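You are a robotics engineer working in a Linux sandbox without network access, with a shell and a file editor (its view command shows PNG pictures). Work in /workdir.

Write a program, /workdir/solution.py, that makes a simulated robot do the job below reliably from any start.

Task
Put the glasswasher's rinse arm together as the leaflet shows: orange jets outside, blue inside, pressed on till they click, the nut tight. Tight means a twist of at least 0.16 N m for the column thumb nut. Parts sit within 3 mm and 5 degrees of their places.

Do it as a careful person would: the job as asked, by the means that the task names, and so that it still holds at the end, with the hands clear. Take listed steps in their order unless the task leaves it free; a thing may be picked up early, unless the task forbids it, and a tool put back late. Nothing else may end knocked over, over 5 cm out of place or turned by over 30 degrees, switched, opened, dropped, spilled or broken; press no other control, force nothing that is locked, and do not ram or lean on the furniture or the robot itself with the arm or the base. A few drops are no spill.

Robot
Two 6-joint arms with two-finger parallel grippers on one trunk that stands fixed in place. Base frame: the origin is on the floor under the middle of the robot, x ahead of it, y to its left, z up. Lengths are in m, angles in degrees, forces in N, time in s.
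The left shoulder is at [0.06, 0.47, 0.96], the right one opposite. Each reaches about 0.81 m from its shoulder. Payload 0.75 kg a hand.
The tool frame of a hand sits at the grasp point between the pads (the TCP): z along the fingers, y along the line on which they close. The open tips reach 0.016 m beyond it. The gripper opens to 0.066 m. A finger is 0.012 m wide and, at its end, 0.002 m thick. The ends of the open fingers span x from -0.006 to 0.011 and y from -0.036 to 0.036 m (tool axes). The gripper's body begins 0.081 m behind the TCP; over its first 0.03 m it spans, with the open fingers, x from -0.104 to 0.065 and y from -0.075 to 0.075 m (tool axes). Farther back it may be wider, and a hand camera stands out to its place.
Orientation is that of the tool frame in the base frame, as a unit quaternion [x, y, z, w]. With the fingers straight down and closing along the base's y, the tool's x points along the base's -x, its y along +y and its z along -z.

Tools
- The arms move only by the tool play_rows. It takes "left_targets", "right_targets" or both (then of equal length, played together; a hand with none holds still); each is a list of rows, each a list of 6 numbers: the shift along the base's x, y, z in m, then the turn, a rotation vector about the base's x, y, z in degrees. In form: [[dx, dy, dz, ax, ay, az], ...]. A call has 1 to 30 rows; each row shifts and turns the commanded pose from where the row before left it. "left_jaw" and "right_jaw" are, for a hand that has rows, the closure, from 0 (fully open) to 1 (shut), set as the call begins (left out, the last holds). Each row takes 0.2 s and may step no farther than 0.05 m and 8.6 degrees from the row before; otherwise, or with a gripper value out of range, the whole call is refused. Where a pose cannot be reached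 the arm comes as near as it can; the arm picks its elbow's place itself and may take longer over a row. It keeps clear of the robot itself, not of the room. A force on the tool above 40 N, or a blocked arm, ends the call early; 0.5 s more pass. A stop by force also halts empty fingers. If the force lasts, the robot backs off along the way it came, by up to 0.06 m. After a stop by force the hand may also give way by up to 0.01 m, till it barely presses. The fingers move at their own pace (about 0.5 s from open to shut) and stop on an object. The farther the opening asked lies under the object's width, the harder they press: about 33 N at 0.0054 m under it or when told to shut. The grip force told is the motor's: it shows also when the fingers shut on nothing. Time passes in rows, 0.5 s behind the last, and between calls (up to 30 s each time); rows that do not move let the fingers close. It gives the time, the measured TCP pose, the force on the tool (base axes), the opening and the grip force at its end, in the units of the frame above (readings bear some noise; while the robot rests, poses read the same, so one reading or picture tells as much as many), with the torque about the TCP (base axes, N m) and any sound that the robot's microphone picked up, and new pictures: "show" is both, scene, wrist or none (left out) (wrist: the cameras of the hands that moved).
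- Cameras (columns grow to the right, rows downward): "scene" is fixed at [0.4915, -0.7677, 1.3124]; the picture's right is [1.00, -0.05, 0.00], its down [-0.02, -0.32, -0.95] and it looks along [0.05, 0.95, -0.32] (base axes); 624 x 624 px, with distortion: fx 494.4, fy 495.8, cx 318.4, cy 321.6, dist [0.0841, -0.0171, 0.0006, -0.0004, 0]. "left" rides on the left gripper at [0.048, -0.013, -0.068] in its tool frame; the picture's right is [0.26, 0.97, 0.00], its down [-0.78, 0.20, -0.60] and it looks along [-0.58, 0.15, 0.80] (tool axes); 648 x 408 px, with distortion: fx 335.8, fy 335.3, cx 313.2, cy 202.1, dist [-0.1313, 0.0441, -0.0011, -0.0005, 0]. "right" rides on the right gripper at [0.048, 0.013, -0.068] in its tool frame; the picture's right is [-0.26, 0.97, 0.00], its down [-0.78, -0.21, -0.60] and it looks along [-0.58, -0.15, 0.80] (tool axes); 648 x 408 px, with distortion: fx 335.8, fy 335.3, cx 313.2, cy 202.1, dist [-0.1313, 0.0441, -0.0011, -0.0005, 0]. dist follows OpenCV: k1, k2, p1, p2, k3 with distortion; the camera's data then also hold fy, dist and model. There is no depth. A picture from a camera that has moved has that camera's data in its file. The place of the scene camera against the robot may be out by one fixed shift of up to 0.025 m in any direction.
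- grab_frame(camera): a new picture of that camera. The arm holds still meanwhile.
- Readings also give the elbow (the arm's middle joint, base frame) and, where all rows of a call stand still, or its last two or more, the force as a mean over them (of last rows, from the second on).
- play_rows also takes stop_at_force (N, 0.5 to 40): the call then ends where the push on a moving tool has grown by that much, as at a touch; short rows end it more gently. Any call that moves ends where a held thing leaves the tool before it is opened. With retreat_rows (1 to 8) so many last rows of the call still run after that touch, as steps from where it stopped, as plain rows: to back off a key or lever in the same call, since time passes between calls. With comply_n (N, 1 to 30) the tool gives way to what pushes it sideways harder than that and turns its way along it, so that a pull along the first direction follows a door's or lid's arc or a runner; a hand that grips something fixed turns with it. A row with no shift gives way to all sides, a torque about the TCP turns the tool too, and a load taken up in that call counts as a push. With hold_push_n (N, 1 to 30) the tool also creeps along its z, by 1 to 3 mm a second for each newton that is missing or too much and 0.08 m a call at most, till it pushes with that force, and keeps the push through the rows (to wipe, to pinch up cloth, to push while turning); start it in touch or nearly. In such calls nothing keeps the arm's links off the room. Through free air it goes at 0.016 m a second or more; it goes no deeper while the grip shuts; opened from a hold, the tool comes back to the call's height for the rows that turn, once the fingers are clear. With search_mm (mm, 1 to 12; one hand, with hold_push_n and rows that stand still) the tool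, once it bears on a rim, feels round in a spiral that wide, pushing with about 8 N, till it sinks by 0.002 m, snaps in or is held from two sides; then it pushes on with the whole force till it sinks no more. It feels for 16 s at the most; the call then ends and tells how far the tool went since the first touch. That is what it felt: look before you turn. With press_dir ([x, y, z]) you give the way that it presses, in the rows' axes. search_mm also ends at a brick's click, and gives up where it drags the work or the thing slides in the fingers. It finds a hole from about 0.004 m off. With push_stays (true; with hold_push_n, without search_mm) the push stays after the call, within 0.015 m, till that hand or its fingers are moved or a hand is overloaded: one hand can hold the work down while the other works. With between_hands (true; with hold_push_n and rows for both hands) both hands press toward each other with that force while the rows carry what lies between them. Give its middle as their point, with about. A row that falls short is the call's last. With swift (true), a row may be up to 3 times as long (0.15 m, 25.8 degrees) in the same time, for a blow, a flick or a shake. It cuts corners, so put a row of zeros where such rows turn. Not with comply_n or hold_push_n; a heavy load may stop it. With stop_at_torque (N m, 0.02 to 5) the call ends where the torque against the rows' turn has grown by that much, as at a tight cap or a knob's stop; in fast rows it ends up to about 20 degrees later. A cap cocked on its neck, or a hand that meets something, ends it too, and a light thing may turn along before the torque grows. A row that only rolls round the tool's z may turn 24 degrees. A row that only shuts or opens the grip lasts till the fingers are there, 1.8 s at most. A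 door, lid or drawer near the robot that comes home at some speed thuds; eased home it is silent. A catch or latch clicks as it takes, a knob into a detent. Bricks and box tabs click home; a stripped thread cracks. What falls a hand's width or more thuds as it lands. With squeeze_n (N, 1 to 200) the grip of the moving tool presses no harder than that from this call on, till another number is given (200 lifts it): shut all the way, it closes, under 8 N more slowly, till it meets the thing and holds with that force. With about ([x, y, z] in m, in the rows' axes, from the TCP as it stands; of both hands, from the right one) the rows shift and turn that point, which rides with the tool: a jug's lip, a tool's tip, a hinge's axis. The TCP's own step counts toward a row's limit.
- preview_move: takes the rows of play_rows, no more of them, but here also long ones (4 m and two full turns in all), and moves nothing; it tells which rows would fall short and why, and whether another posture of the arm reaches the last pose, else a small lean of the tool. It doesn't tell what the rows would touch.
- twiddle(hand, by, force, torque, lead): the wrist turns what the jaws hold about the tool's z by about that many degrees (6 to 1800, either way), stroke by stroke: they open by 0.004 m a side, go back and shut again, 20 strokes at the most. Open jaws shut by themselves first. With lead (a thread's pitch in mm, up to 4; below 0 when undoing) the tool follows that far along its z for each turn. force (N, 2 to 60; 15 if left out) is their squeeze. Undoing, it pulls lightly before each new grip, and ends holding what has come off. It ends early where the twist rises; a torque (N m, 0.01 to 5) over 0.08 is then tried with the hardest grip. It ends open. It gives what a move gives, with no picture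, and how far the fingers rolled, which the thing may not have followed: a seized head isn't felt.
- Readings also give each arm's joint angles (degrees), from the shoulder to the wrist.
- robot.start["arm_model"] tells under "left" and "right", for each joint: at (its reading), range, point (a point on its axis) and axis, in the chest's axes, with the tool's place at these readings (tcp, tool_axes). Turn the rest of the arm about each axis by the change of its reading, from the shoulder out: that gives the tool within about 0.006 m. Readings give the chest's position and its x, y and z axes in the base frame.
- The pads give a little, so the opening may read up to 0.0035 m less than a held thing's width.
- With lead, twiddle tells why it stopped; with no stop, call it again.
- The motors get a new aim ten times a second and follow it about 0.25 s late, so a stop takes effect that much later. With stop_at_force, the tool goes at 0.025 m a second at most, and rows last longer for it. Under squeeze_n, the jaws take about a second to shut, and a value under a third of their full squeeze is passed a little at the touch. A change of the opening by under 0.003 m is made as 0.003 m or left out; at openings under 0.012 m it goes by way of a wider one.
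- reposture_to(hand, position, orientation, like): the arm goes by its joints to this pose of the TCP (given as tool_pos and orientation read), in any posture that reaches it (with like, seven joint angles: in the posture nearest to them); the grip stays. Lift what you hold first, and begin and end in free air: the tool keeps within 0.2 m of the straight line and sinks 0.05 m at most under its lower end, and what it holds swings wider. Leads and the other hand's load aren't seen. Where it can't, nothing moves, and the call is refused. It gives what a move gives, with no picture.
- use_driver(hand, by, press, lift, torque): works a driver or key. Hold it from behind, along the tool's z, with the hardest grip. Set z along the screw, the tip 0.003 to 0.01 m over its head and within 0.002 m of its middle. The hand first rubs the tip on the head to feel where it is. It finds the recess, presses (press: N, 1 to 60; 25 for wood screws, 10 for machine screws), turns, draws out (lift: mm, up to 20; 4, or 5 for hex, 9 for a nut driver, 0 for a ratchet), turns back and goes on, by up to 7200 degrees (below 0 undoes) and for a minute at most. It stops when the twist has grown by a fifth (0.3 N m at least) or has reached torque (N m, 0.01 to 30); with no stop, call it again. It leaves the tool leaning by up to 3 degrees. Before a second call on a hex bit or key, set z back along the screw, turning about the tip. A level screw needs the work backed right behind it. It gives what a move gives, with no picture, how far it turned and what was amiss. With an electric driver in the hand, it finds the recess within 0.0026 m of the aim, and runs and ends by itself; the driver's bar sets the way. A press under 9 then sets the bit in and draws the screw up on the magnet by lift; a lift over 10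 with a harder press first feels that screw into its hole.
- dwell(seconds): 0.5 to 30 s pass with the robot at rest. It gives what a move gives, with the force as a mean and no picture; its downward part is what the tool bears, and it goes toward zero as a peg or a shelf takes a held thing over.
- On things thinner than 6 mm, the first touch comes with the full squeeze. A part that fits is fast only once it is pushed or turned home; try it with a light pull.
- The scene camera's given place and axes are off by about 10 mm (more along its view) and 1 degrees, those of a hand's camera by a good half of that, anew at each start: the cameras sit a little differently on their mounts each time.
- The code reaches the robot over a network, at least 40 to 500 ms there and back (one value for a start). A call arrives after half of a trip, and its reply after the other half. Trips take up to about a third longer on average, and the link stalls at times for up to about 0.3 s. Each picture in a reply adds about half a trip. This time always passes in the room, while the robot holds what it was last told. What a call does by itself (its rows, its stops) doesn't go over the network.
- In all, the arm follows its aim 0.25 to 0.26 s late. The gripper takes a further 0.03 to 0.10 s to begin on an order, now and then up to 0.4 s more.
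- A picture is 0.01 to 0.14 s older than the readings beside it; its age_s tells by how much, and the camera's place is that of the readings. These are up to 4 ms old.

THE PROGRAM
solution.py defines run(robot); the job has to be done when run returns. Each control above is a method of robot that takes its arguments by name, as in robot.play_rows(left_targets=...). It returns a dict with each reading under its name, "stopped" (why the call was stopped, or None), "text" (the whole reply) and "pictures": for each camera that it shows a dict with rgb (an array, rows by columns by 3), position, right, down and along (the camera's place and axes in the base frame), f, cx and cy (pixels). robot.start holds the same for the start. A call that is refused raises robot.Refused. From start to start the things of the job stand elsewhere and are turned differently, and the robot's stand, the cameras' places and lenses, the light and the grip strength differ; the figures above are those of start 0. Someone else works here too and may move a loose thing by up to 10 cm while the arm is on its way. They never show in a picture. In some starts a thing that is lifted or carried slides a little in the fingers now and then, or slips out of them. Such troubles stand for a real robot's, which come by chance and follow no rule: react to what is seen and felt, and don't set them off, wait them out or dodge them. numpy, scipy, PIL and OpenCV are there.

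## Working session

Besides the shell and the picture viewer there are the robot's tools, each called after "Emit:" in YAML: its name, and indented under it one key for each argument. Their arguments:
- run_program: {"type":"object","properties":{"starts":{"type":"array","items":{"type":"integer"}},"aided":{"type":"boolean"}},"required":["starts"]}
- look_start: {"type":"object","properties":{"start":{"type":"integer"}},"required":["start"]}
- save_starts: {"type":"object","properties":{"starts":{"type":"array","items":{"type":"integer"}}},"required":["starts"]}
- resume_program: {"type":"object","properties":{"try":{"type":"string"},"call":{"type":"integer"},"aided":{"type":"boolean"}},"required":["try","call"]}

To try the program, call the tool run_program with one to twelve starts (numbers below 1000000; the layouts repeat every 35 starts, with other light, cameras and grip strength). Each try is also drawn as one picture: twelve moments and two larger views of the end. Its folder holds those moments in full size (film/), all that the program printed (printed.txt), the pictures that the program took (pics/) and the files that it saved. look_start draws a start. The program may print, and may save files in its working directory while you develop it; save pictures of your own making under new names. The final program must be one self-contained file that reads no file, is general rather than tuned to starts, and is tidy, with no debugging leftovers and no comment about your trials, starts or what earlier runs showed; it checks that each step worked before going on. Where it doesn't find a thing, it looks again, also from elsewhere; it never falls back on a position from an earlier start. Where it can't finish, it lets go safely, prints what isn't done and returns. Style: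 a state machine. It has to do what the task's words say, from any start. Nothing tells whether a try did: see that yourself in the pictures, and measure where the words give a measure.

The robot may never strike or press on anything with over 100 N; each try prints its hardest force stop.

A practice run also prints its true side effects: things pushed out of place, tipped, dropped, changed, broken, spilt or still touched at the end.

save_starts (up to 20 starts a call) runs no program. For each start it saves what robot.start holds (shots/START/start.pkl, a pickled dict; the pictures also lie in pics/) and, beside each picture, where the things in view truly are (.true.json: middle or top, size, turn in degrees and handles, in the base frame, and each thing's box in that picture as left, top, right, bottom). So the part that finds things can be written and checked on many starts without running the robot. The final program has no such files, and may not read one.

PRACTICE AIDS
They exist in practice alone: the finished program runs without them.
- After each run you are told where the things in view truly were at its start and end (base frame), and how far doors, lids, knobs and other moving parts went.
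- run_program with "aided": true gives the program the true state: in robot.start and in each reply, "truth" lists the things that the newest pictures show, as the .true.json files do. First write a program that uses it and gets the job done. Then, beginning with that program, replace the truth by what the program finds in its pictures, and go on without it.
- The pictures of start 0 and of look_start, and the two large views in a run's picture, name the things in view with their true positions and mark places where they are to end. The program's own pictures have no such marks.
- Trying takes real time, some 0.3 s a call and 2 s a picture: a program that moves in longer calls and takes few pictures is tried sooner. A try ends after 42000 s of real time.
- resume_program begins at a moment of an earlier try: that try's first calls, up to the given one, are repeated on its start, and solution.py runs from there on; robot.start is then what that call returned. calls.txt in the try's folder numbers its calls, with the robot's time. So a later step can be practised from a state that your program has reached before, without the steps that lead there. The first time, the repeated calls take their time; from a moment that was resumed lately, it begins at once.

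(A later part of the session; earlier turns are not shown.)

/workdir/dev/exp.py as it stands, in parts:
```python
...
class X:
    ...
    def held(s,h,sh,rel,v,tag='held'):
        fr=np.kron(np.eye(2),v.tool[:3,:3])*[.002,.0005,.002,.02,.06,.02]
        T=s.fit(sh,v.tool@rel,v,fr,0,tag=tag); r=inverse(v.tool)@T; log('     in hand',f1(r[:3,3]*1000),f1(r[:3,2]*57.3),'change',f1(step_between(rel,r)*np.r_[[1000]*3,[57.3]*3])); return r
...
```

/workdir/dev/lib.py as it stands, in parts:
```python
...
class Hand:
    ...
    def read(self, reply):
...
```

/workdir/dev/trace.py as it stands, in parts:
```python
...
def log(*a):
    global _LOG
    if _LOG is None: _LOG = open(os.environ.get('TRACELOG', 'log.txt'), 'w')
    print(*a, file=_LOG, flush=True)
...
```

```bash
cd /workdir && grep -E "snap|pop|== set_jet|== press_home|inplace .* jet" runs/027_start411/log.txt | cut -c1-150 | head -30; for s in 375 476 461 469 485; do echo "### $s"; awk '/^== /{p=($2=="press_home")} p' runs/027_start$s/log.txt | grep -E "PAIR| press |SETBACK" | sed 's/the force on the tool passed its limit at 40 N (the readings are from after the stop); the commanded pose is now the measured one/40N/; s/ q\[[-0-9 ]*\] seat None//g' | awk '/ press /{printf "%s:z%s,%s%s ", $3, substr($8,1,6), $11, (/snap/?"*SNAP":"") (/40N/?"!40":""); next} {print ""; print substr($0,1,150)}'; done
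```

```text
== set_jet blue jet t=156 cpu=55
  82 170s l press     r3 [505.7 247.4 990.7] F[2 -0 19] w14.4  snap 
     inplace blue jet True d [-0.0 0.2 0.4] s0.80 n62 c0.91   TRUE [494 242 988] y45 t0
== set_jet blue jet t=192 cpu=57
  106 210s l press     r3 [427.2 116.8 988.0] F[3 -8 20] w14.8  snap 
     inplace blue jet True d [-0.1 -0.1 0.6] s0.80 n62 c0.91   TRUE [430 130 988] y-150 t0
== set_jet orange jet t=236 cpu=59
     inplace orange jet True d [-0.0 0.3 1.5] s0.83 n62 c0.84   TRUE [401 77 989] y128 t0
== set_jet orange jet t=350 cpu=70
     inplace orange jet True d [-0.2 0.2 1.2] s0.85 n61 c0.78   TRUE [527 292 989] y-161 t0
== press_home orange jet t=370 cpu=71
  206 405s l press     r3 [528.4 286.7 1015.3] F[9 -4 23] w0.0  snap 
  206 405s r press     r3 [400.3 71.2 1014.4] F[9 14 26] w0.0  snap 
     inplace orange jet True d [-0.0 -0.0 0.3] s0.83 n60 c0.84   TRUE [398 78 988] y126 t0
     inplace orange jet True d [0.1 0.1 0.5] s0.81 n61 c0.84   TRUE [526 293 989] y-166 t0
== press_home orange jet t=424 cpu=72
     inplace orange jet True d [0.0 -1.8 0.2] s0.84 n62 c0.86   TRUE [394 80 988] y124 t0
     inplace orange jet True d [0.1 0.1 0.3] s0.83 n61 c0.85   TRUE [530 290 989] y-172 t0
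== press_home orange jet t=476 cpu=73
### 375

     PAIR ['right cost 1.5 hold p30 at [342 68 988] yaw 93 pitch 30 open 32', 'left cost 1.1 hold p-30 at [465 109 988] yaw 78 pitch -30 open 32']
l:z1010.9,23]*SNAP r:z1017.6,7]*SNAP l:z1010.9,21] r:z1017.4,10] l:z1010.7,35] r:z1017.2,24] l:z1010.7,23] r:z1017.9,15] 
!! SETBACK a jet has not clicked

     PAIR ['right cost 1.5 hold p30 at [342 68 987] yaw 93 pitch 30 open 32', 'left cost 5.1 hold p-52 at [466 109 987] yaw 93 pitch -52 open 32']
l:z1008.0,16] r:z1017.4,17] l:z1007.8,21] r:z1017.0,13] l:z1007.6,28]*SNAP r:z1016.3,24]*SNAP l:z1007.9,18] r:z1016.4,14] 
     PAIR ['left cost 1.0 hold p-23 at [523 125 988] yaw 107 pitch -22 open 32', 'right cost 1.2 hold p23 at [284 52 988] yaw 107 pitch 22 open 32']
l:z1013.9,15]*SNAP r:z1015.2,22]*SNAP l:z1013.8,18] r:z1015.3,22] l:z1013.8,24] r:z1015.1,19] l:z1014.2,1]!40 r:z1016.9,3]!40 
!! SETBACK the left hand's move ended early (stopped in row 3 (left hand): 40N)

     PAIR ['left cost 0.8 hold p-23 at [525 124 988] yaw -179 pitch -22 open 32', 'right cost 1.7 hold p30 at [285 54 988] yaw 46 pitch 30 open 32']
l:z1017.3,18]*SNAP r:z1012.0,15]*SNAP ### 476

     PAIR ['right cost 3.5 hold p-45 at [367 137 988] yaw -89 pitch -45 open 32', 'left cost 0.7 hold p-7 at [431 250 988] yaw -164 pitch -8 open 32']
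l:z1013.0,19]*SNAP r:z1010.0,13]*SNAP l:z1012.8,20] r:z1009.7,22] l:z1012.9,26] r:z1009.6,33] l:z1012.8,24]*SNAP r:z1009.9,21]*SNAP 
     PAIR ['right cost 1.6 hold p30 at [333 88 988] yaw 73 pitch 30 open 32', 'left cost 0.5 hold p-7 at [463 301 988] yaw 73 pitch -8 open 32']
l:z1013.6,15]*SNAP r:z1014.8,21]*SNAP l:z1013.6,22] r:z1014.6,23] l:z1013.5,25] r:z1014.3,25] l:z1013.0,36] r:z1014.4,34] l:z1013.0,15] r:z1015.2,23] 
!! SETBACK a jet has not clicked

     PAIR ['right cost 1.6 hold p30 at [331 91 989] yaw 72 pitch 30 open 32', 'left cost 0.2 hold p-0 at [467 300 989] yaw 132 pitch -0 open 32']
l:z1018.0,12] r:z1012.0,19] l:z1018.2,18]*SNAP r:z1010.5,22]*SNAP l:z1018.4,15] r:z1010.5,22] ### 461

     PAIR ['right cost 4.2 hold p-52 at [521 67 988] yaw -116 pitch -52 open 32', 'left cost 0.6 hold p-7 at [296 175 988] yaw 19 pitch -8 open 32']
l:z1007.2,13]*SNAP r:z997.8],5]*SNAP l:z1007.1,17] r:z997.6],11] l:z1007.2,21] r:z997.0],14] l:z1007.6,24] r:z996.5],21] l:z1007.5,33] r:z996.2],28] l:z1008.8,2] r:z996.2],-0] 
!! SETBACK the right hand's move ended early (stopped in row 3 (left hand): the force on the tool passed its limit at 42 N (the readings are from afte

     PAIR ['right cost 6.9 hold p-52 at [528 84 988] yaw -153 pitch -52 open 32', 'left cost 0.5 hold p-7 at [290 160 988] yaw 87 pitch -8 open 32']
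l:z1012.5,18]*SNAP r:z1009.9,14]*SNAP ### 469

     PAIR ['right cost 3.7 hold p-45 at [425 115 987] yaw -105 pitch -45 open 32', 'left cost 0.6 hold p-7 at [425 245 987] yaw -150 pitch -8 open 32'
l:z1012.4,19] r:z1008.9,18] l:z1012.3,26] r:z1008.7,22] l:z1012.3,27] r:z1008.6,19] l:z1012.7,2]*SNAP!40 r:z1008.9,-1]*SNAP!40 
!! SETBACK the right hand's move ended early (stopped in row 3 (right hand): 40N)

     PAIR ['right cost 3.6 hold p-45 at [419 115 988] yaw -142 pitch -45 open 32', 'left cost 0.4 hold p7 at [434 244 988] yaw -67 pitch 8 open 32']
l:z1013.2,22]*SNAP r:z1008.4,13]*SNAP 
     PAIR ['right cost 1.6 hold p30 at [406 56 988] yaw 51 pitch 30 open 32', 'left cost 0.5 hold p-7 at [445 303 988] yaw -114 pitch -8 open 32']
l:z1011.9,19] r:z1015.0,17] l:z1012.0,24] r:z1014.8,15] l:z1012.0,28]*SNAP r:z1014.0,17]*SNAP l:z1012.0,31] r:z1014.1,21] l:z1012.5,2]*SNAP!40 r:z1014.5,2]*SNAP!40 
!! SETBACK the right hand's move ended early (stopped in row 3 (left hand): 40N)
### 485

     PAIR ['right cost 1.7 hold p-38 at [356 93 988] yaw -93 pitch -38 open 32', 'left cost 1.1 hold p23 at [472 153 988] yaw -78 pitch 22 open 32']
l:z1013.8,18] r:z1013.8,9] l:z1013.3,26]*SNAP r:z1013.1,10]*SNAP l:z1013.1,31] r:z1012.9,17] l:z1015.4,-2]!40 r:z1013.2,3]!40 
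!! SETBACK the right hand's move ended early (stopped in row 3 (left hand): 40N)

     PAIR ['right cost 2.0 hold p38 at [354 94 987] yaw 85 pitch 38 open 32', 'left cost 2.3 hold p30 at [472 148 987] yaw -110 pitch 30 open 32']
l:z1013.0,21]*SNAP r:z1018.0,12]*SNAP 
     PAIR ['right cost 1.3 hold p23 at [298 72 987] yaw 68 pitch 22 open 32', 'left cost 0.9 hold p-23 at [528 168 987] yaw 98 pitch -22 open 32']
l:z1015.2,15] r:z1014.4,14] l:z1015.1,14] r:z1014.3,24] l:z1015.5,27] r:z1013.6,22] l:z1016.2,3]*SNAP!40 r:z1014.8,2]*SNAP!40 
!! SETBACK the right hand's move ended early (stopped in row 3 (right hand): 40N)

     PAIR ['right cost 2.0 hold p38 at [295 81 987] yaw 109 pitch 38 open 32', 'left cost 0.8 hold p-23 at [531 163 987] yaw -176 pitch -22 open 32']
l:z1011.8,18]*SNAP r:z1016.0,21]*SNAP 
```

```bash
cd /workdir && cat > dev/presstruth.py <<'E'
import pickle,sys,re,numpy as np
def load(d):
    out=[]
    with open(f'runs/{d}/log.pkl','rb') as f:
        while True:
            try:
                x=pickle.load(f)
                if 'refused' not in x[2]: out.append(x)
            except EOFError: return out
for d in sys.argv[1:]:
    L=load(d); print('###',d)
    ns=sorted({int(m.group(1)) for m in re.finditer(r'^  (\d+) \d+s [lr] press ',open(f'runs/{d}/log.txt').read(),re.M)})
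    last=None
    for n in ns:
        if last!=n-1: print('--')
        last=n
        name,kw,r,_=L[n]
        js=[t for t in r.get('truth') or [] if t['name']=='rinse jet' and t['centre'][2]>0.97]
        a=[t for t in r.get('truth') or [] if t['name']=='rinse arm']
        print(n,*[f"{s[0]}{r[s+'_force'][2]:.0f}" for s in('left','right') if s+'_targets' in kw], r.get('heard') or '-', 'arm',[t['tilt'] for t in a], [(round(t['centre'][0]*1000),round(t['centre'][1]*1000),round(t['centre'][2]*1000),t['tilt']) for t in js])
E
python dev/presstruth.py 026_start411 027_start476 | cut -c1-200
```

```text
### 026_start411
--
102 l15 - arm [4] [(434, 126, 985, 2)]
103 l20 snap arm [4] [(434, 127, 985, 3)]
104 l15 - arm [3] [(434, 126, 985, 3)]
--
158 l16 snap arm [3] [(506, 234, 986, 2)]
--
181 l18 - arm [3] [(419, 136, 985, 3), (504, 234, 993, 3), (380, 90, 983, 2)]
182 l19 - arm [7] [(416, 133, 985, 7), (502, 229, 1000, 7), (376, 89, 978, 2)]
183 l16 - arm [7] [(416, 133, 985, 7), (502, 230, 999, 7), (377, 89, 979, 2)]
--
236 l16 - arm [4] [(523, 295, 981, 1)]
237 l20 - arm [6] [(523, 297, 978, 2)]
238 l14 - arm [6] [(523, 298, 978, 2)]
--
258 l15 r15 - arm [0] [(524, 293, 989, 0), (430, 128, 988, 0), (494, 241, 988, 0), (400, 75, 989, 1)]
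259 l20 r19 - arm [0] [(524, 293, 989, 0), (430, 128, 988, 0), (494, 241, 988, 0), (400, 75, 989, 1)]
260 l22 r14 - arm [0] [(524, 293, 989, 0), (430, 128, 988, 0), (494, 241, 988, 0), (400, 75, 989, 1)]
261 l20 r24 snap arm [0] [(523, 293, 989, 0), (431, 128, 988, 0), (494, 241, 988, 0), (401, 75, 988, 2)]
262 l22 r30 - arm [0] [(523, 293, 990, 1), (431, 128, 987, 0), (494, 241, 988, 0), (401, 75, 987, 2)]
263 l6 r12 - arm [0] [(523, 293, 990, 1), (431, 128, 988, 0), (494, 241, 988, 0), (401, 75, 987, 2)]
--
288 l18 r16 - arm [0] [(530, 290, 988, 1), (427, 130, 988, 0), (497, 239, 988, 0), (395, 79, 989, 0)]
289 l15 r11 - arm [0] [(529, 290, 988, 1), (427, 129, 988, 0), (497, 239, 988, 0), (395, 79, 989, 0)]
290 l21 r16 - arm [0] [(529, 290, 989, 0), (428, 129, 988, 0), (497, 239, 988, 0), (396, 78, 988, 0)]
291 l21 r27 - arm [0] [(528, 291, 989, 0), (428, 129, 988, 0), (496, 239, 988, 0), (396, 78, 988, 0)]
292 l8 r11 - arm [0] [(528, 291, 989, 0), (428, 129, 988, 0), (496, 239, 988, 0), (396, 78, 988, 0)]
--
322 l16 r11 - arm [0] [(526, 291, 989, 0), (429, 128, 988, 0), (495, 240, 988, 0), (398, 77, 988, 0)]
323 l18 r20 - arm [0] [(526, 291, 989, 0), (429, 128, 988, 0), (495, 240, 988, 0), (398, 77, 988, 0)]
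324 l21 r24 - arm [0] [(526, 291, 989, 0), (429, 128, 988, 0), (495, 240, 988, 0), (398, 76, 988, 0)]
325 l21 r24 - arm [0] [(525, 291, 990, 0), (429, 128, 988, 0), (495, 240, 988, 0), (398, 76, 988, 0)]
326 l23 r25 - arm [0] [(525, 291, 990, 0), (429, 127, 988, 1), (495, 240, 988, 1), (399, 76, 987, 0)]
327 l34 r33 - arm [0] [(525, 291, 990, 0), (429, 127, 988, 1), (495, 240, 988, 1), (399, 76, 987, 0)]
328 l8 r8 - arm [0] [(525, 291, 990, 0), (429, 127, 988, 1), (495, 240, 988, 1), (399, 76, 987, 0)]
--
360 l17 r17 - arm [1] [(535, 284, 987, 1), (424, 130, 989, 1), (499, 236, 987, 1), (389, 82, 990, 1)]
361 l25 r17 - arm [0] [(534, 284, 988, 0), (423, 130, 988, 0), (499, 236, 987, 0), (388, 81, 989, 0)]
362 l31 r19 - arm [0] [(534, 284, 988, 0), (423, 130, 988, 0), (499, 236, 987, 0), (388, 81, 989, 0)]
363 l32 r24 - arm [0] [(534, 284, 988, 0), (423, 130, 988, 0), (499, 236, 987, 0), (388, 81, 989, 0)]
364 l32 r30 - arm [0] [(534, 284, 988, 0), (423, 130, 988, 0), (499, 236, 987, 0), (388, 81, 989, 0)]
365 l21 r13 - arm [1] [(534, 284, 988, 1), (423, 130, 989, 0), (499, 236, 987, 1), (389, 81, 989, 1)]
--
398 l16 r14 - arm [2] [(532, 286, 985, 2), (425, 129, 990, 2), (498, 237, 986, 2), (391, 79, 992, 2)]
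399 l22 r20 snap arm [1] [(532, 286, 986, 1), (425, 129, 989, 1), (498, 236, 987, 1), (391, 79, 991, 1)]
400 l14 r7 - arm [1] [(532, 286, 986, 1), (425, 129, 989, 1), (498, 236, 987, 1), (391, 79, 991, 1)]
### 027_start476
--
161 l19 r13 snap arm [0] [(370, 136, 989, 6), (436, 247, 988, 3)]
162 l20 r22 - arm [0] [(370, 136, 988, 6), (436, 247, 988, 3)]
163 l26 r33 - arm [0] [(370, 135, 988, 5), (435, 247, 988, 3)]
164 l24 r21 snap arm [0] [(370, 136, 988, 2), (436, 247, 988, 2)]
--
319 l15 r21 snap arm [0] [(471, 297, 989, 0), (368, 138, 988, 0), (438, 247, 988, 0), (335, 87, 988, 5)]
320 l22 r23 - arm [0] [(471, 297, 989, 0), (368, 138, 988, 0), (438, 247, 988, 0), (335, 87, 988, 5)]
321 l25 r25 - arm [0] [(471, 297, 989, 0), (368, 138, 987, 0), (438, 247, 988, 0), (335, 87, 988, 6)]
322 l36 r34 - arm [0] [(471, 297, 988, 0), (368, 138, 988, 0), (438, 247, 988, 0), (335, 87, 988, 5)]
323 l15 r23 - arm [0] [(471, 297, 988, 0), (368, 138, 988, 0), (439, 247, 988, 0), (335, 88, 988, 5)]
--
346 l12 r19 - arm [2] [(471, 296, 993, 2), (367, 137, 986, 2), (438, 246, 991, 2), (334, 88, 985, 1)]
347 l18 r22 snap arm [2] [(470, 297, 993, 2), (367, 137, 986, 2), (438, 246, 991, 2), (334, 87, 983, 1)]
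348 l15 r22 - arm [2] [(470, 297, 993, 2), (367, 137, 986, 2), (437, 246, 991, 2), (335, 87, 983, 2)]
```

```bash
cd /workdir && python dev/presstruth.py 027_start411 027_start461 027_start485 027_start375| cut -c1-160; cat > dev/snaps.py <<'E'
import pickle,sys,re,glob,numpy as np
from presstruth import load
E

```

```text
### 027_start411
--
82 l19 snap arm [4] [(495, 243, 985, 3)]
--
106 l20 snap arm [4] [(430, 129, 985, 3)]
--
204 l15 r13 - arm [0] [(527, 292, 989, 6), (429, 130, 988, 0), (496, 241, 988, 0), (398, 78, 989, 1)]
205 l15 r17 - arm [0] [(526, 292, 989, 7), (429, 130, 988, 0), (496, 241, 988, 0), (397, 78, 988, 2)]
206 l23 r26 snap arm [0] [(526, 292, 990, 7), (428, 130, 987, 0), (496, 241, 988, 0), (397, 78, 987, 2)]
207 l23 r23 - arm [0] [(526, 292, 989, 7), (428, 129, 987, 0), (496, 241, 988, 0), (397, 78, 987, 2)]
208 l25 r32 - arm [0] [(526, 292, 989, 6), (428, 129, 987, 0), (495, 241, 988, 0), (397, 78, 987, 2)]
209 l38 r27 - arm [0] [(526, 292, 989, 6), (428, 129, 987, 0), (495, 241, 988, 0), (397, 77, 987, 2)]
210 l14 r8 - arm [0] [(525, 292, 990, 7), (429, 129, 988, 0), (495, 241, 988, 0), (398, 78, 987, 0)]
--
235 l18 r17 - arm [1] [(529, 292, 988, 8), (428, 130, 989, 1), (497, 240, 987, 1), (396, 80, 989, 0)]
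236 l18 r21 - arm [1] [(528, 292, 987, 8), (428, 130, 989, 1), (497, 240, 987, 1), (396, 79, 990, 0)]
237 l30 r22 - arm [1] [(528, 292, 987, 8), (428, 130, 989, 1), (497, 240, 987, 1), (396, 79, 990, 0)]
238 l29 r26 - arm [1] [(528, 292, 987, 8), (427, 130, 989, 1), (497, 240, 987, 1), (395, 79, 990, 0)]
239 l4 r-2 - arm [1] [(531, 291, 988, 5), (427, 131, 989, 1), (498, 240, 987, 1), (395, 80, 990, 1)]
--
268 l18 r21 - arm [0] [(532, 289, 990, 0), (426, 131, 987, 1), (498, 240, 988, 1), (393, 81, 987, 0)]
269 l15 r9 - arm [2] [(533, 289, 986, 2), (425, 133, 990, 2), (499, 239, 986, 2), (390, 83, 991, 2)]
270 l12 r4 - arm [2] [(534, 289, 986, 2), (424, 133, 990, 2), (499, 239, 986, 2), (390, 84, 992, 2)]
### 027_start461
--
97 l19 - arm [4] [(338, 158, 986, 3)]
98 l21 snap arm [4] [(338, 158, 984, 3)]
99 l18 - arm [4] [(338, 158, 985, 3)]
--
121 r13 snap arm [4] [(339, 155, 993, 4), (457, 103, 985, 3)]
--
179 l13 r5 snap arm [3] [(283, 183, 981, 3), (338, 157, 985, 3), (455, 103, 993, 3), (509, 78, 998, 11)]
180 l17 r11 - arm [3] [(283, 183, 981, 3), (338, 157, 985, 3), (455, 103, 992, 3), (509, 78, 998, 11)]
181 l21 r14 - arm [3] [(283, 182, 981, 3), (338, 157, 985, 3), (455, 103, 992, 3), (509, 78, 997, 11)]
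182 l24 r21 - arm [3] [(283, 182, 982, 3), (338, 157, 985, 3), (455, 103, 992, 3), (509, 78, 997, 10)]
183 l33 r28 - arm [3] [(283, 181, 982, 3), (337, 157, 985, 3), (456, 103, 992, 3), (509, 79, 997, 10)]
184 l2 r-0 - arm [3] [(282, 180, 983, 3), (337, 156, 986, 3), (456, 104, 992, 3), (511, 80, 996, 3)]
--
209 l18 r14 snap arm [1] [(277, 165, 987, 1), (335, 148, 987, 1), (460, 112, 989, 1), (517, 96, 989, 1)]
### 027_start485
--
122 l18 r9 - arm [1] [(475, 145, 987, 8), (357, 90, 990, 5)]
123 l26 r10 snap arm [2] [(475, 145, 987, 7), (357, 90, 990, 2)]
124 l31 r17 - arm [1] [(475, 144, 987, 6), (357, 90, 990, 2)]
125 l-2 r3 - arm [1] [(476, 143, 988, 3), (357, 91, 990, 1)]
--
154 l21 r12 snap arm [2] [(476, 142, 986, 4), (356, 91, 991, 2)]
--
230 l15 r14 - arm [1] [(297, 76, 987, 7), (476, 138, 989, 1), (353, 96, 987, 1), (533, 158, 991, 8)]
231 l14 r24 - arm [1] [(297, 77, 987, 6), (476, 138, 989, 1), (353, 97, 987, 1), (532, 158, 991, 10)]
232 l27 r22 - arm [1] [(297, 77, 986, 6), (476, 138, 989, 1), (353, 96, 987, 1), (532, 158, 991, 9)]
233 l3 r2 snap arm [1] [(297, 77, 987, 1), (476, 138, 989, 1), (353, 96, 987, 1), (533, 158, 991, 6)]
--
259 l18 r21 snap arm [0] [(296, 81, 989, 0), (478, 136, 988, 0), (353, 99, 988, 0), (535, 154, 987, 3)]
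### 027_start375
--
187 l23 r7 snap arm [1] [(343, 73, 990, 8), (468, 109, 987, 1)]
188 l21 r10 - arm [1] [(343, 73, 990, 8), (468, 109, 987, 1)]
189 l35 r24 - arm [1] [(343, 73, 990, 8), (468, 109, 987, 1)]
190 l23 r15 - arm [1] [(343, 73, 991, 7), (468, 109, 987, 1)]
--
216 l16 r17 - arm [1] [(344, 71, 990, 1), (467, 111, 987, 1)]
217 l21 r13 - arm [1] [(343, 70, 989, 4), (467, 111, 987, 1)]
218 l28 r24 snap arm [1] [(344, 70, 989, 1), (467, 111, 987, 1)]
219 l18 r14 - arm [1] [(344, 69, 989, 1), (467, 112, 987, 1)]
--
294 l15 r22 snap arm [0] [(284, 57, 988, 5), (342, 73, 988, 0), (467, 108, 988, 0), (525, 125, 989, 3)]
295 l18 r22 - arm [0] [(284, 56, 988, 6), (342, 73, 988, 0), (467, 109, 988, 0), (525, 126, 989, 2)]
296 l24 r19 - arm [0] [(284, 55, 988, 6), (342, 73, 987, 0), (467, 109, 988, 0), (525, 126, 989, 2)]
297 l1 r3 - arm [0] [(284, 56, 989, 2), (342, 73, 988, 0), (467, 109, 988, 0), (525, 126, 988, 0)]
--
325 l18 r15 snap arm [2] [(284, 56, 984, 2), (342, 73, 986, 2), (467, 109, 990, 2), (524, 126, 992, 2)]
```

```bash
cd /workdir && cat > dev/snaps.py <<'E'
import pickle,sys,re,glob,os,numpy as np
def load(d):
    out=[]
    with open(f'{d}/log.pkl','rb') as f:
        while True:
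            try:
                x=pickle.load(f)
                if 'refused' not in x[2]: out.append(x)
            except EOFError: return out
for d in sorted(sum([glob.glob(f'runs/{a}_*') for a in sys.argv[1:]],[])):
    L=load(d); txt=open(f'{d}/log.txt').read()
    rows=re.findall(r'^  (\d+) \d+s ([lr]) (press|lower|glide) +r\d+ \[(\S+) (\S+) (\S+)\] F\[(\S+) (\S+) (\S+)\] w(\S+)(.*)',txt,re.M)
    snaps=[];slides=[];held=[];g=[];prev={}
    for n,s,who,x,y,z,fx,fy,fz,w,rest in rows:
        n=int(n);side={'l':'left','r':'right'}[s];name,kw,r,_=L[n]
        both='left_targets' in kw and 'right_targets' in kw
        if 'snap' in rest: snaps.append(fz+('b' if both else '')+('' if who=='press' else 'L'))
        if who!='press': continue
        g.append(r[side+'_gripper_force'])
        js=[t['centre'] for t in r.get('truth') or [] if t['name']=='rinse jet' and np.hypot(t['centre'][0]*1000-float(x),t['centre'][1]*1000-float(y))<25]
        if not js: continue
        rel=float(z)-js[0][2]*1000
        if s in prev and prev[s][0]==n-1:
            if prev[s][1]-rel>2.2: slides.append(fz)
            elif rel>8: held.append(int(fz))
        prev[s]=(n,rel)
    print(os.path.basename(d),f'grip {np.median(g) if g else 0:.0f}','snaps',' '.join(snaps),'| slid',' '.join(slides),'| held max',max(held,default=0))
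E
python dev/snaps.py 023 024 025 026
```

```text
023_start1 grip 33 snaps 18 16 25b 26b | slid  | held max 25
023_start14 grip 31 snaps 22 15 14 22b 15b | slid  | held max 22
023_start19 grip 33 snaps 20 22 20 16 | slid  | held max 11
023_start20 grip 26 snaps 15 20 17 24b 22b | slid  | held max 24
023_start21 grip 33 snaps 11L 13 | slid 37 | held max 32
023_start30 grip 28 snaps 17 19 20 22b 17b | slid  | held max 22
023_start31 grip 33 snaps 17 17 13 21 | slid  | held max 0
023_start32 grip 33 snaps 19 19 17 17 | slid  | held max 0
023_start6 grip 24 snaps 22 19 20 21b 23b | slid 23 | held max 23
023_start8 grip 25 snaps 14 22 14 22b 21b | slid  | held max 21
024_start350 grip 0 snaps  | slid  | held max 0
024_start352 grip 0 snaps  | slid  | held max 0
024_start357 grip 0 snaps  | slid  | held max 0
024_start360 grip 0 snaps  | slid  | held max 0
024_start362 grip 0 snaps  | slid  | held max 0
024_start365 grip 0 snaps  | slid  | held max 0
024_start373 grip 0 snaps  | slid  | held max 0
024_start374 grip 0 snaps  | slid  | held max 0
024_start375 grip 0 snaps  | slid  | held max 0
024_start379 grip 0 snaps  | slid  | held max 0
024_start383 grip 0 snaps  | slid  | held max 0
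024_start384 grip 0 snaps  | slid  | held max 0
025_start373 grip 31 snaps 24 15 17 14 | slid  | held max 0
025_start384 grip 33 snaps 16 21 18 16 | slid  | held max 0
025_start388 grip 33 snaps 20 15 15 13b 21b | slid  | held max 21
025_start389 grip 33 snaps 20 16 17 20 | slid  | held max 0
025_start390 grip 33 snaps 22 17 16 21 | slid  | held max 0
025_start394 grip 33 snaps 19 20 14 27b 26b | slid  | held max 27
025_start396 grip 33 snaps 18 21 15b 20b 18b 18b | slid  | held max 20
025_start398 grip 33 snaps 22 21 18b 17b 21b 14b | slid  | held max 21
025_start401 grip 31 snaps 22 20 15b 21b 23b 22b | slid 22 | held max 23
025_start402 grip 33 snaps 18 19 16 23 | slid  | held max 0
025_start403 grip 0 snaps  | slid  | held max 0
025_start407 grip 33 snaps 17 27 21 18b 23b | slid  | held max 23
026_start403 grip 33 snaps 18 14 12b 21b 18b 29b | slid  | held max 20
026_start411 grip 33 snaps 20 16 20b 24b 22b 20b | slid 22 21 23 30 | held max 27
026_start412 grip 29 snaps 23 22 22 25b 22b | slid  | held max 25
026_start413 grip 33 snaps 18 17 13 21b 18b | slid  | held max 21
026_start414 grip 32 snaps 20 20 18 14 | slid  | held max 0
026_start415 grip 0 snaps  | slid  | held max 0
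026_start416 grip 0 snaps  | slid  | held max 0
026_start417 grip 0 snaps  | slid  | held max 0
026_start418 grip 31 snaps 22 23 16 21b 15b | slid  | held max 15
026_start419 grip 33 snaps 20 20 16 16 | slid  | held max 0
026_start420 grip 0 snaps  | slid  | held max 0
026_start421 grip 0 snaps  | slid  | held max 0
```

```bash
cd /workdir && cp -r src src_027 && diff src_025/90_job.py src/90_job.py | head -150; cat dev/sub.py; cat src/75_scene.py
```

```text
5a6,9
> HARDEST_PRESS = 34
> # How far a press may sink: where it is balanced, and where it would tip the column.
> GIVE = (7 * MM, 2 * MM)
> ASTRIDE_COLUMN = 20 * MM
8a13
> MOST_SEARCHES = 6
108c113
<         """Looks for a part that isn't where it was: round that place first, then all over the board and beside it."""
---
>         """Looks for a part that isn't where it was: round that place, all over the board, and last on its seat."""
110a116
>         views, refuted = [], []
114,115c120,123
<         part.pose, views = None, []
<         for point in sweep:
---
>             refuted = [(part.shape, part.pose)] * (part.searches % 2)
>         part.pose = None
>         part.searches += 1
>         for point in sweep if part.searches <= MOST_SEARCHES else ():
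117c125
<             if views and find_again(part, views[-4:], scene):
---
>             if views and find_again(part, views[-4:], scene, refuted):
119c127,128
<         part.setbacks += 2
---
>         if part.placed and part.spigot in [seat.spigot for seat in scene.seats(part)]:
>             scene.mount(part, part.spigot)
135,136c144,145
<     def grasp(self, choice):
<         """Closes the fingers on the current part; False if it isn't as expected from near."""
---
>     def approach(self, choice):
>         """Brings a hand over the current part; returns the tool's pose at it, or None if it isn't as expected."""
142c151
<             return False
---
>             return None
144a154,160
>         return tool
> 
>     def grasp(self, choice):
>         """Closes the fingers on the current part; False if it isn't as expected from near."""
>         part, hand, tool = self.part, choice.hand, self.approach(choice)
>         if tool is None:
>             return False
160c176
<         self.let_go({self.hand: opening})
---
>         self.let_go(self.hand, opening)
204c220
<         hand = self.hand
---
>         hand, part.placed, part.screwed = self.hand, False, 0
307a324,341
>     def ease_down(self):
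>         """Runs the open fingers down both sides of the column, onto a part that may hang on it askew."""
>         part, scene = self.part, self.scene
>         seat, = scene.seats(part)
>         choice = plan_ease(self.hands, scene.obstacles(*scene.stack()), part.shape, seat)
>         if not np.isfinite(choice.cost):
>             return functools.partial(self.verify, eased=True)
>         hand = self.hand = choice.hand
>         above, point = shifted(choice.tool, UP * (seat.slide + seat.GAP)), FINGER_TIP.mean(0) * [1, 0, 1]
>         part.pose = shifted(part.pose, UP * (seat.slide + seat.GAP))
>         try:
>             self.travel(hand, hand.joints_for(above), opening=ASTRIDE_COLUMN)
>         finally:
>             scene.restack()
>         self.settle(hand, above, 1 * MM, point, 4 * MM)
>         self.lower(hand, choice.tool, np.r_[np.arange(seat.slide, 3 * MM, -8 * MM), 0], point, STIRS)
>         return functools.partial(self.verify, self.release(0.05, 0.045), eased=True)
> 
331c365
<                 self.press([hand], wanted)
---
>                 self.press({hand: point}, wanted, GIVE[abs(x) > 0.1])
340,343c374,376
<     def press(self, hands, wanted):
<         """Presses ever harder on the jets in these hands, till so many are latched or the column begins to tip."""
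<         starts = {hand: hand.q + hand.middle + hand.sense * LAG_HALF_BAND for hand in hands}
<         lopsided = abs(sum(hand.load.part.spigot for hand in hands)) > 0.1
---
>     def press(self, points, wanted, give):
>         """Presses ever harder with a point of one hand or both, till so many jets are latched or the work gives way."""
>         starts = {hand: hand.q + hand.middle + hand.sense * LAG_HALF_BAND for hand in points}
347,354c380,387
<             self.send_both({hand: [start + self.pushing(hand, -force * UP, hand.load.hold[:3, 3])]
<                             for hand, start in starts.items()}, rest=2)
<             heights.append([(hand.pose @ hand.load.hold)[2, 3] for hand in hands])
<             return np.subtract(heights[0], heights[-1]).max()
< 
<         for force in range(9, 34, 3):
<             if self.rig.latched >= wanted or push(force) > (2 if lopsided else 7) * MM or \
<                     max(np.linalg.norm(hand.force) for hand in hands) > 34:
---
>             self.send_both({hand: [starts[hand] + self.pushing(hand, -force * UP, point)]
>                             for hand, point in points.items()}, rest=2)
>             heights.append(np.mean([carry(hand.pose, point)[2] for hand, point in points.items()]))
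>             return heights[0] - heights[-1]
> 
>         for force in range(9, 40, 3):
>             if self.rig.latched >= wanted or push(force) > give or \
>                     max(np.linalg.norm(hand.force) for hand in points) > HARDEST_PRESS:
360c393
<         """Takes the two jets of one colour, one in each hand, and presses on both at once to keep the column level."""
---
>         """Presses with the fingertips on both jets of one colour at once, so that the column stays level."""
368c401
<         obstacles = scene.obstacles(*jets)
---
>         obstacles, tools, points = scene.obstacles(*jets), {}, {}
372c405
<             self.part = jets[index]
---
>             self.part, hand = jets[index], choice.hand
374,380c407,423
<             if not (np.isfinite(choice.cost) and self.grasp(choice)):
<                 raise Setback(f'the {self.part.name} could not be gripped on its spigot')
<         self.press([choice.hand for choice in choices.values()], self.rig.latched + self.unlatched())
<         self.let_go({choice.hand: choice.opening for choice in choices.values()})
<         for choice in choices.values():
<             self.hand = choice.hand
<             self.follow(self.hand, self.hand.path_up(0.03))
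---
>             tools[hand] = self.approach(choice) if np.isfinite(choice.cost) else None
>             if tools[hand] is None:
>                 raise Setback(f'no finger can be set on the {self.part.name}')
>             points[hand], above = carry(choice.hold, UP * JET.high), shifted(tools[hand], UP * 7 * MM)
>             self.set_jaws(hand, 0)
>             self.glide(hand, shifted(above, UP * 5 * MM))
>             self.glide(hand, above, 0.025)
>             self.settle(hand, above, 0.7 * MM, points[hand], 3 * MM)
>             hand.posted = True
>         for depth in np.arange(0, 13 * MM, 4 * MM):
>             self.glide_both({hand: shifted(tool, -UP * depth) for hand, tool in tools.items()}, 0.025)
>             if np.mean([(hand.pose - tool)[2, 3] for hand, tool in tools.items()]) + depth > 2.5 * MM:
>                 break
>         self.press(points, self.rig.latched + self.unlatched(), GIVE[len(tools) == 1])
>         self.glide_both({hand: shifted(hand.pose, UP * 0.02) for hand in tools}, 0.06)
>         for hand in tools:
>             hand.posted = False
462c505
<     def verify(self, view=None):
---
>     def verify(self, view=None, eased=False):
476a520,521
>         if part.shape in (RING, ARM, COLLAR) and not eased:
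def sub(f,a,b,n=1):
    f='/workdir/'+f; s=open(f).read(); assert s.count(a)>=1,(f,a); assert n==0 or s.count(a)==n,(f,a,s.count(a)); open(f,'w').write(s.replace(a,b))
def cut(f,a,b,new):
    f='/workdir/'+f; s=open(f).read(); i=s.index(a); j=s.index(b,i); open(f,'w').write(s[:i]+new+s[j:])
H,C,SH,F,P,S,M,V,J,T=['src/'+n+'.py' for n in '30_hand 40_calibration 50_shapes 60_finding 70_planning 75_scene 80_moving 85_seeing 90_job'.split()]+['dev/trace.py']
# ------------------------------------------------------------------ the job's parts and their seats

STUD_TOP = COLUMN.high
# How high each part's own origin sits on the column, or a jet's on the arm.
SEAT_HEIGHTS = {RING: 42 * MM, ARM: 47.8 * MM, COLLAR: 79 * MM, NUT: 99.3 * MM, JET: 28.2 * MM}
NUT_TRAVEL, THREAD_PITCH = 7.7 * MM, 1.25 * MM
STROKE = np.radians([-160, 160])


class Part:
    def __init__(self, name, shape, colours, spigots=()):
        self.name, self.shape, self.colours, self.spigots = name, shape, colours, spigots
        self.pose = None
        self.spigot = None
        self.placed = self.mounted = self.tight = self.done = False
        self.setbacks = self.searches = self.moves = self.plans = self.turns = self.screwed = 0


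class Scene:
    """What is known of the board, the parts (in the leaflet's order) and the things round them."""

    def __init__(self, hands, board):
        self.hands, self.board = hands, board
        self.column, self.arm = Part('column', COLUMN, (PALE,)), Part('rinse arm', ARM, (PALE,))
        self.parts = [self.column, Part('white ring', RING, (PALE,)), self.arm,
                      *(Part('blue jet', JET, (BLUE,), SPIGOTS[1:3]) for _ in range(2)),
                      *(Part('orange jet', JET, (ORANGE,), SPIGOTS[::3]) for _ in range(2)),
                      Part('red collar', COLLAR, (RED,)), Part('thumb nut', NUT, (PALE,))]
        self.ground = np.full((len(XS), len(YS)), TABLE, np.float32)
        self.yaw = 0.0

    def lay_ground(self, clutter):
        self.ground = clutter
        stamp(self.ground, BOARD_SHAPE.chunks, self.board.pose)
        for peg in PEGS:
            stamp(self.ground, PEG.chunks, self.board.pose @ frame(None, peg))

    def things(self, *without):
        return [(part.shape, part.pose) for part in self.parts if part.pose is not None and part not in without]

    def obstacles(self, *without, more=()):
        heights = self.ground.copy()
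        for shape, pose in [*self.things(*without), *more]:
            stamp(heights, shape.chunks, pose)
        return Obstacles(heights)

    def stack(self):
        """The column and the parts that are mounted on it."""
        return [self.column] + [part for part in self.parts if part.mounted]

    def jets(self):
        """The mounted jets by colour, the outer ones first."""
        jets = [part for part in self.stack()[::-1] if part.shape is JET]
        return [list(alike) for _, alike in itertools.groupby(jets, key=lambda jet: jet.name)]

    def assembly(self):
        """The stack as one shape, with x along the rinse arm."""
        into = inverse(frame(rot_z(self.yaw), self.column.pose[:3, 3]))
        return Shape(*(Placed(piece, carry(into, part.pose[:3, 3])) for part in self.stack() for piece in part.shape.pieces))

    def seat_of(self, shape, spigot=None, yaw=None):
        """The pose of a part on its seat, with the rinse arm pointing as it does or along a given yaw."""
        offset = [spigot, 0, SEAT_HEIGHTS[ARM] + SEAT_HEIGHTS[JET]] if shape is JET else UP * SEAT_HEIGHTS[shape]
        return frame(rot_z(self.yaw if yaw is None else yaw), self.column.pose[:3, 3]) @ frame(None, offset)

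    def mount(self, part, spigot=None):
        """Takes a part as being on its seat."""
        if part is self.arm and part.pose is not None:
            self.yaw = heading(part.pose[:3, 0])
        part.placed, part.mounted, part.spigot = True, True, spigot
        self.restack()

    def restack(self):
        """Moves the mounted parts along with the column and the rinse arm."""
        for part in self.stack()[1:]:
            run_down = min(NUT_TRAVEL, part.screwed / (2 * math.pi) * THREAD_PITCH)
            part.pose = shifted(self.seat_of(part.shape, part.spigot), -UP * run_down)

    def seats(self, part, yaw=None):
        """Where a part may go now, or would with the rinse arm mounted along a given yaw."""
        if part.shape is JET:
            taken = [other.spigot for other in self.stack() if other is not part]
            return [Seat(self.seat_of(JET, x, yaw), ARM.high - SEAT_HEIGHTS[JET] - JET.low, x)
                    for x in part.spigots if x not in taken]
        return [Seat(self.seat_of(part.shape), STUD_TOP - SEAT_HEIGHTS[part.shape] - part.shape.low)]

    def planner(self, part, yaw=None, roughly=False):
        """The planner for a part as things are; with a yaw, as they will be by its turn if the arm points that way."""
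        seats, obstacles = self.seats(part, yaw), self.obstacles(part)
        if part is self.arm:
            costs = np.zeros(12) if roughly else self.yaw_costs(TURNS[:12])
            seats = [Seat(self.seat_of(ARM, yaw=yaw), seats[0].slide, cost=cost) for yaw, cost in zip(TURNS, costs)]
        elif yaw is not None:
            earlier = [other for other in self.parts[2:self.parts.index(part)] if other.name != part.name]
            jets = sum(self.jets(), [])
            spigots = {jet.spigot for jet in jets}.union(*(other.spigots for other in earlier))
            more = [(ARM, self.seat_of(ARM, yaw=yaw))] + [(JET, self.seat_of(JET, x, yaw)) for x in spigots]
            obstacles = self.obstacles(part, *earlier, *jets, more=more)
        return Planner(self.hands, self.board, obstacles, part.shape, seats)

    def yaw_costs(self, yaws):
        """For a full round of ways that the arm may point, what each adds to the cost of the remaining parts."""
        todo = [part for part in self.parts[3:] if part.pose is not None and not part.mounted]
        jets, bare = [part for part in todo if part.shape is JET], self.obstacles(self.arm, *sum(self.jets(), []))
        holds = GRIPS[JET].holds
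        leaning = GRIPS[JET].mountable(holds) & (pitch_of(holds) < -36 * DEG)
        costs = np.zeros(len(yaws))
        for k, yaw in enumerate(yaws):
            for part in todo:
                planner = self.planner(part, yaw)
                costs[k] += min(planner.pick(part.pose, roughly=True).cost, 150)
                for seat in planner.seats if part in jets else ():
                    single = Planner(self.hands, self.board, planner.obstacles, JET, [seat])
                    costs[k] += min(single.direct[:, leaning].min(), 150) / 2
            if jets:
                pair = plan_pair(self.hands, bare, [self.seat_of(JET, x, yaw) for x in SPIGOTS[::3]])
                costs[k] += sum(choice.cost for choice in pair.values()) if pair else 60
        costs += 0.15 * (np.roll(costs, 1) + np.roll(costs, -1))
        return costs - costs.min()

    def best_turn(self, part, rooms):
        """The angle and the grasp by which to turn the mounted arm so that a part can be taken; None if none helps."""
        angles = TURNS - math.pi
        helps = [np.isfinite(self.planner(part, self.yaw + a).pick(part.pose, True, rooms).cost) for a in angles]
        if not any(helps):
            return None
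        costs = self.yaw_costs(self.yaw + angles) + 5 * np.abs(angles) + 30 * (2 - np.roll(helps, 1) - np.roll(helps, -1))
        bare = self.obstacles(self.arm, *sum(self.jets(), []))
        for k in np.argsort(costs):
            if helps[k] and abs(angles[k]) > DEG:
                choice = plan_turn(self.hands, bare, self.arm.pose, angles[k])
                if np.isfinite(choice.cost):
                    return angles[k], choice
        return None

    def best_stand(self):
        """Where the column should stand: on its whole foot, within reach from above, and near where it is."""
        on_board = self.board.beyond(self.column.pose[:3, 3]) < 0.055
        here = self.column.pose[:3, 3] * [1, 1, 0] + UP * (BOARD if on_board else TABLE)
        shifts = np.array([(x, y, 0) for x in range(-90, 91, 5) for y in range(-90, 91, 5)]) * MM
        places, far = here + shifts, np.linalg.norm(shifts, axis=1)
        overhang = np.clip(self.board.beyond(places) + 0.06 if on_board else 0.066 - self.board.beyond(places), 0, None)
        elbows = np.fmax(*(hand.joints_for(shifted(np.tile(frame(attitude(0)), (len(places), 1, 1)), places + UP * 0.135))
                           [:, 2] for hand in self.hands))
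        stretch = np.nan_to_num(np.clip(36 - elbows / DEG, 0, None), nan=100)
        others = self.obstacles(self.column)
        way = here + np.linspace(0.2, 1, 5)[:, None, None] * shifts
        in_the_way = np.sum([(others.under(way, r) > here[2] + 3 * MM).any(0) for r in (0.06, 0.066, 0.076)], 0)
        costs = 100 * far + 5 * (far > 0) + 900 * overhang + 1.5 * stretch + 5 * in_the_way
        return places[costs.argmin()]
```

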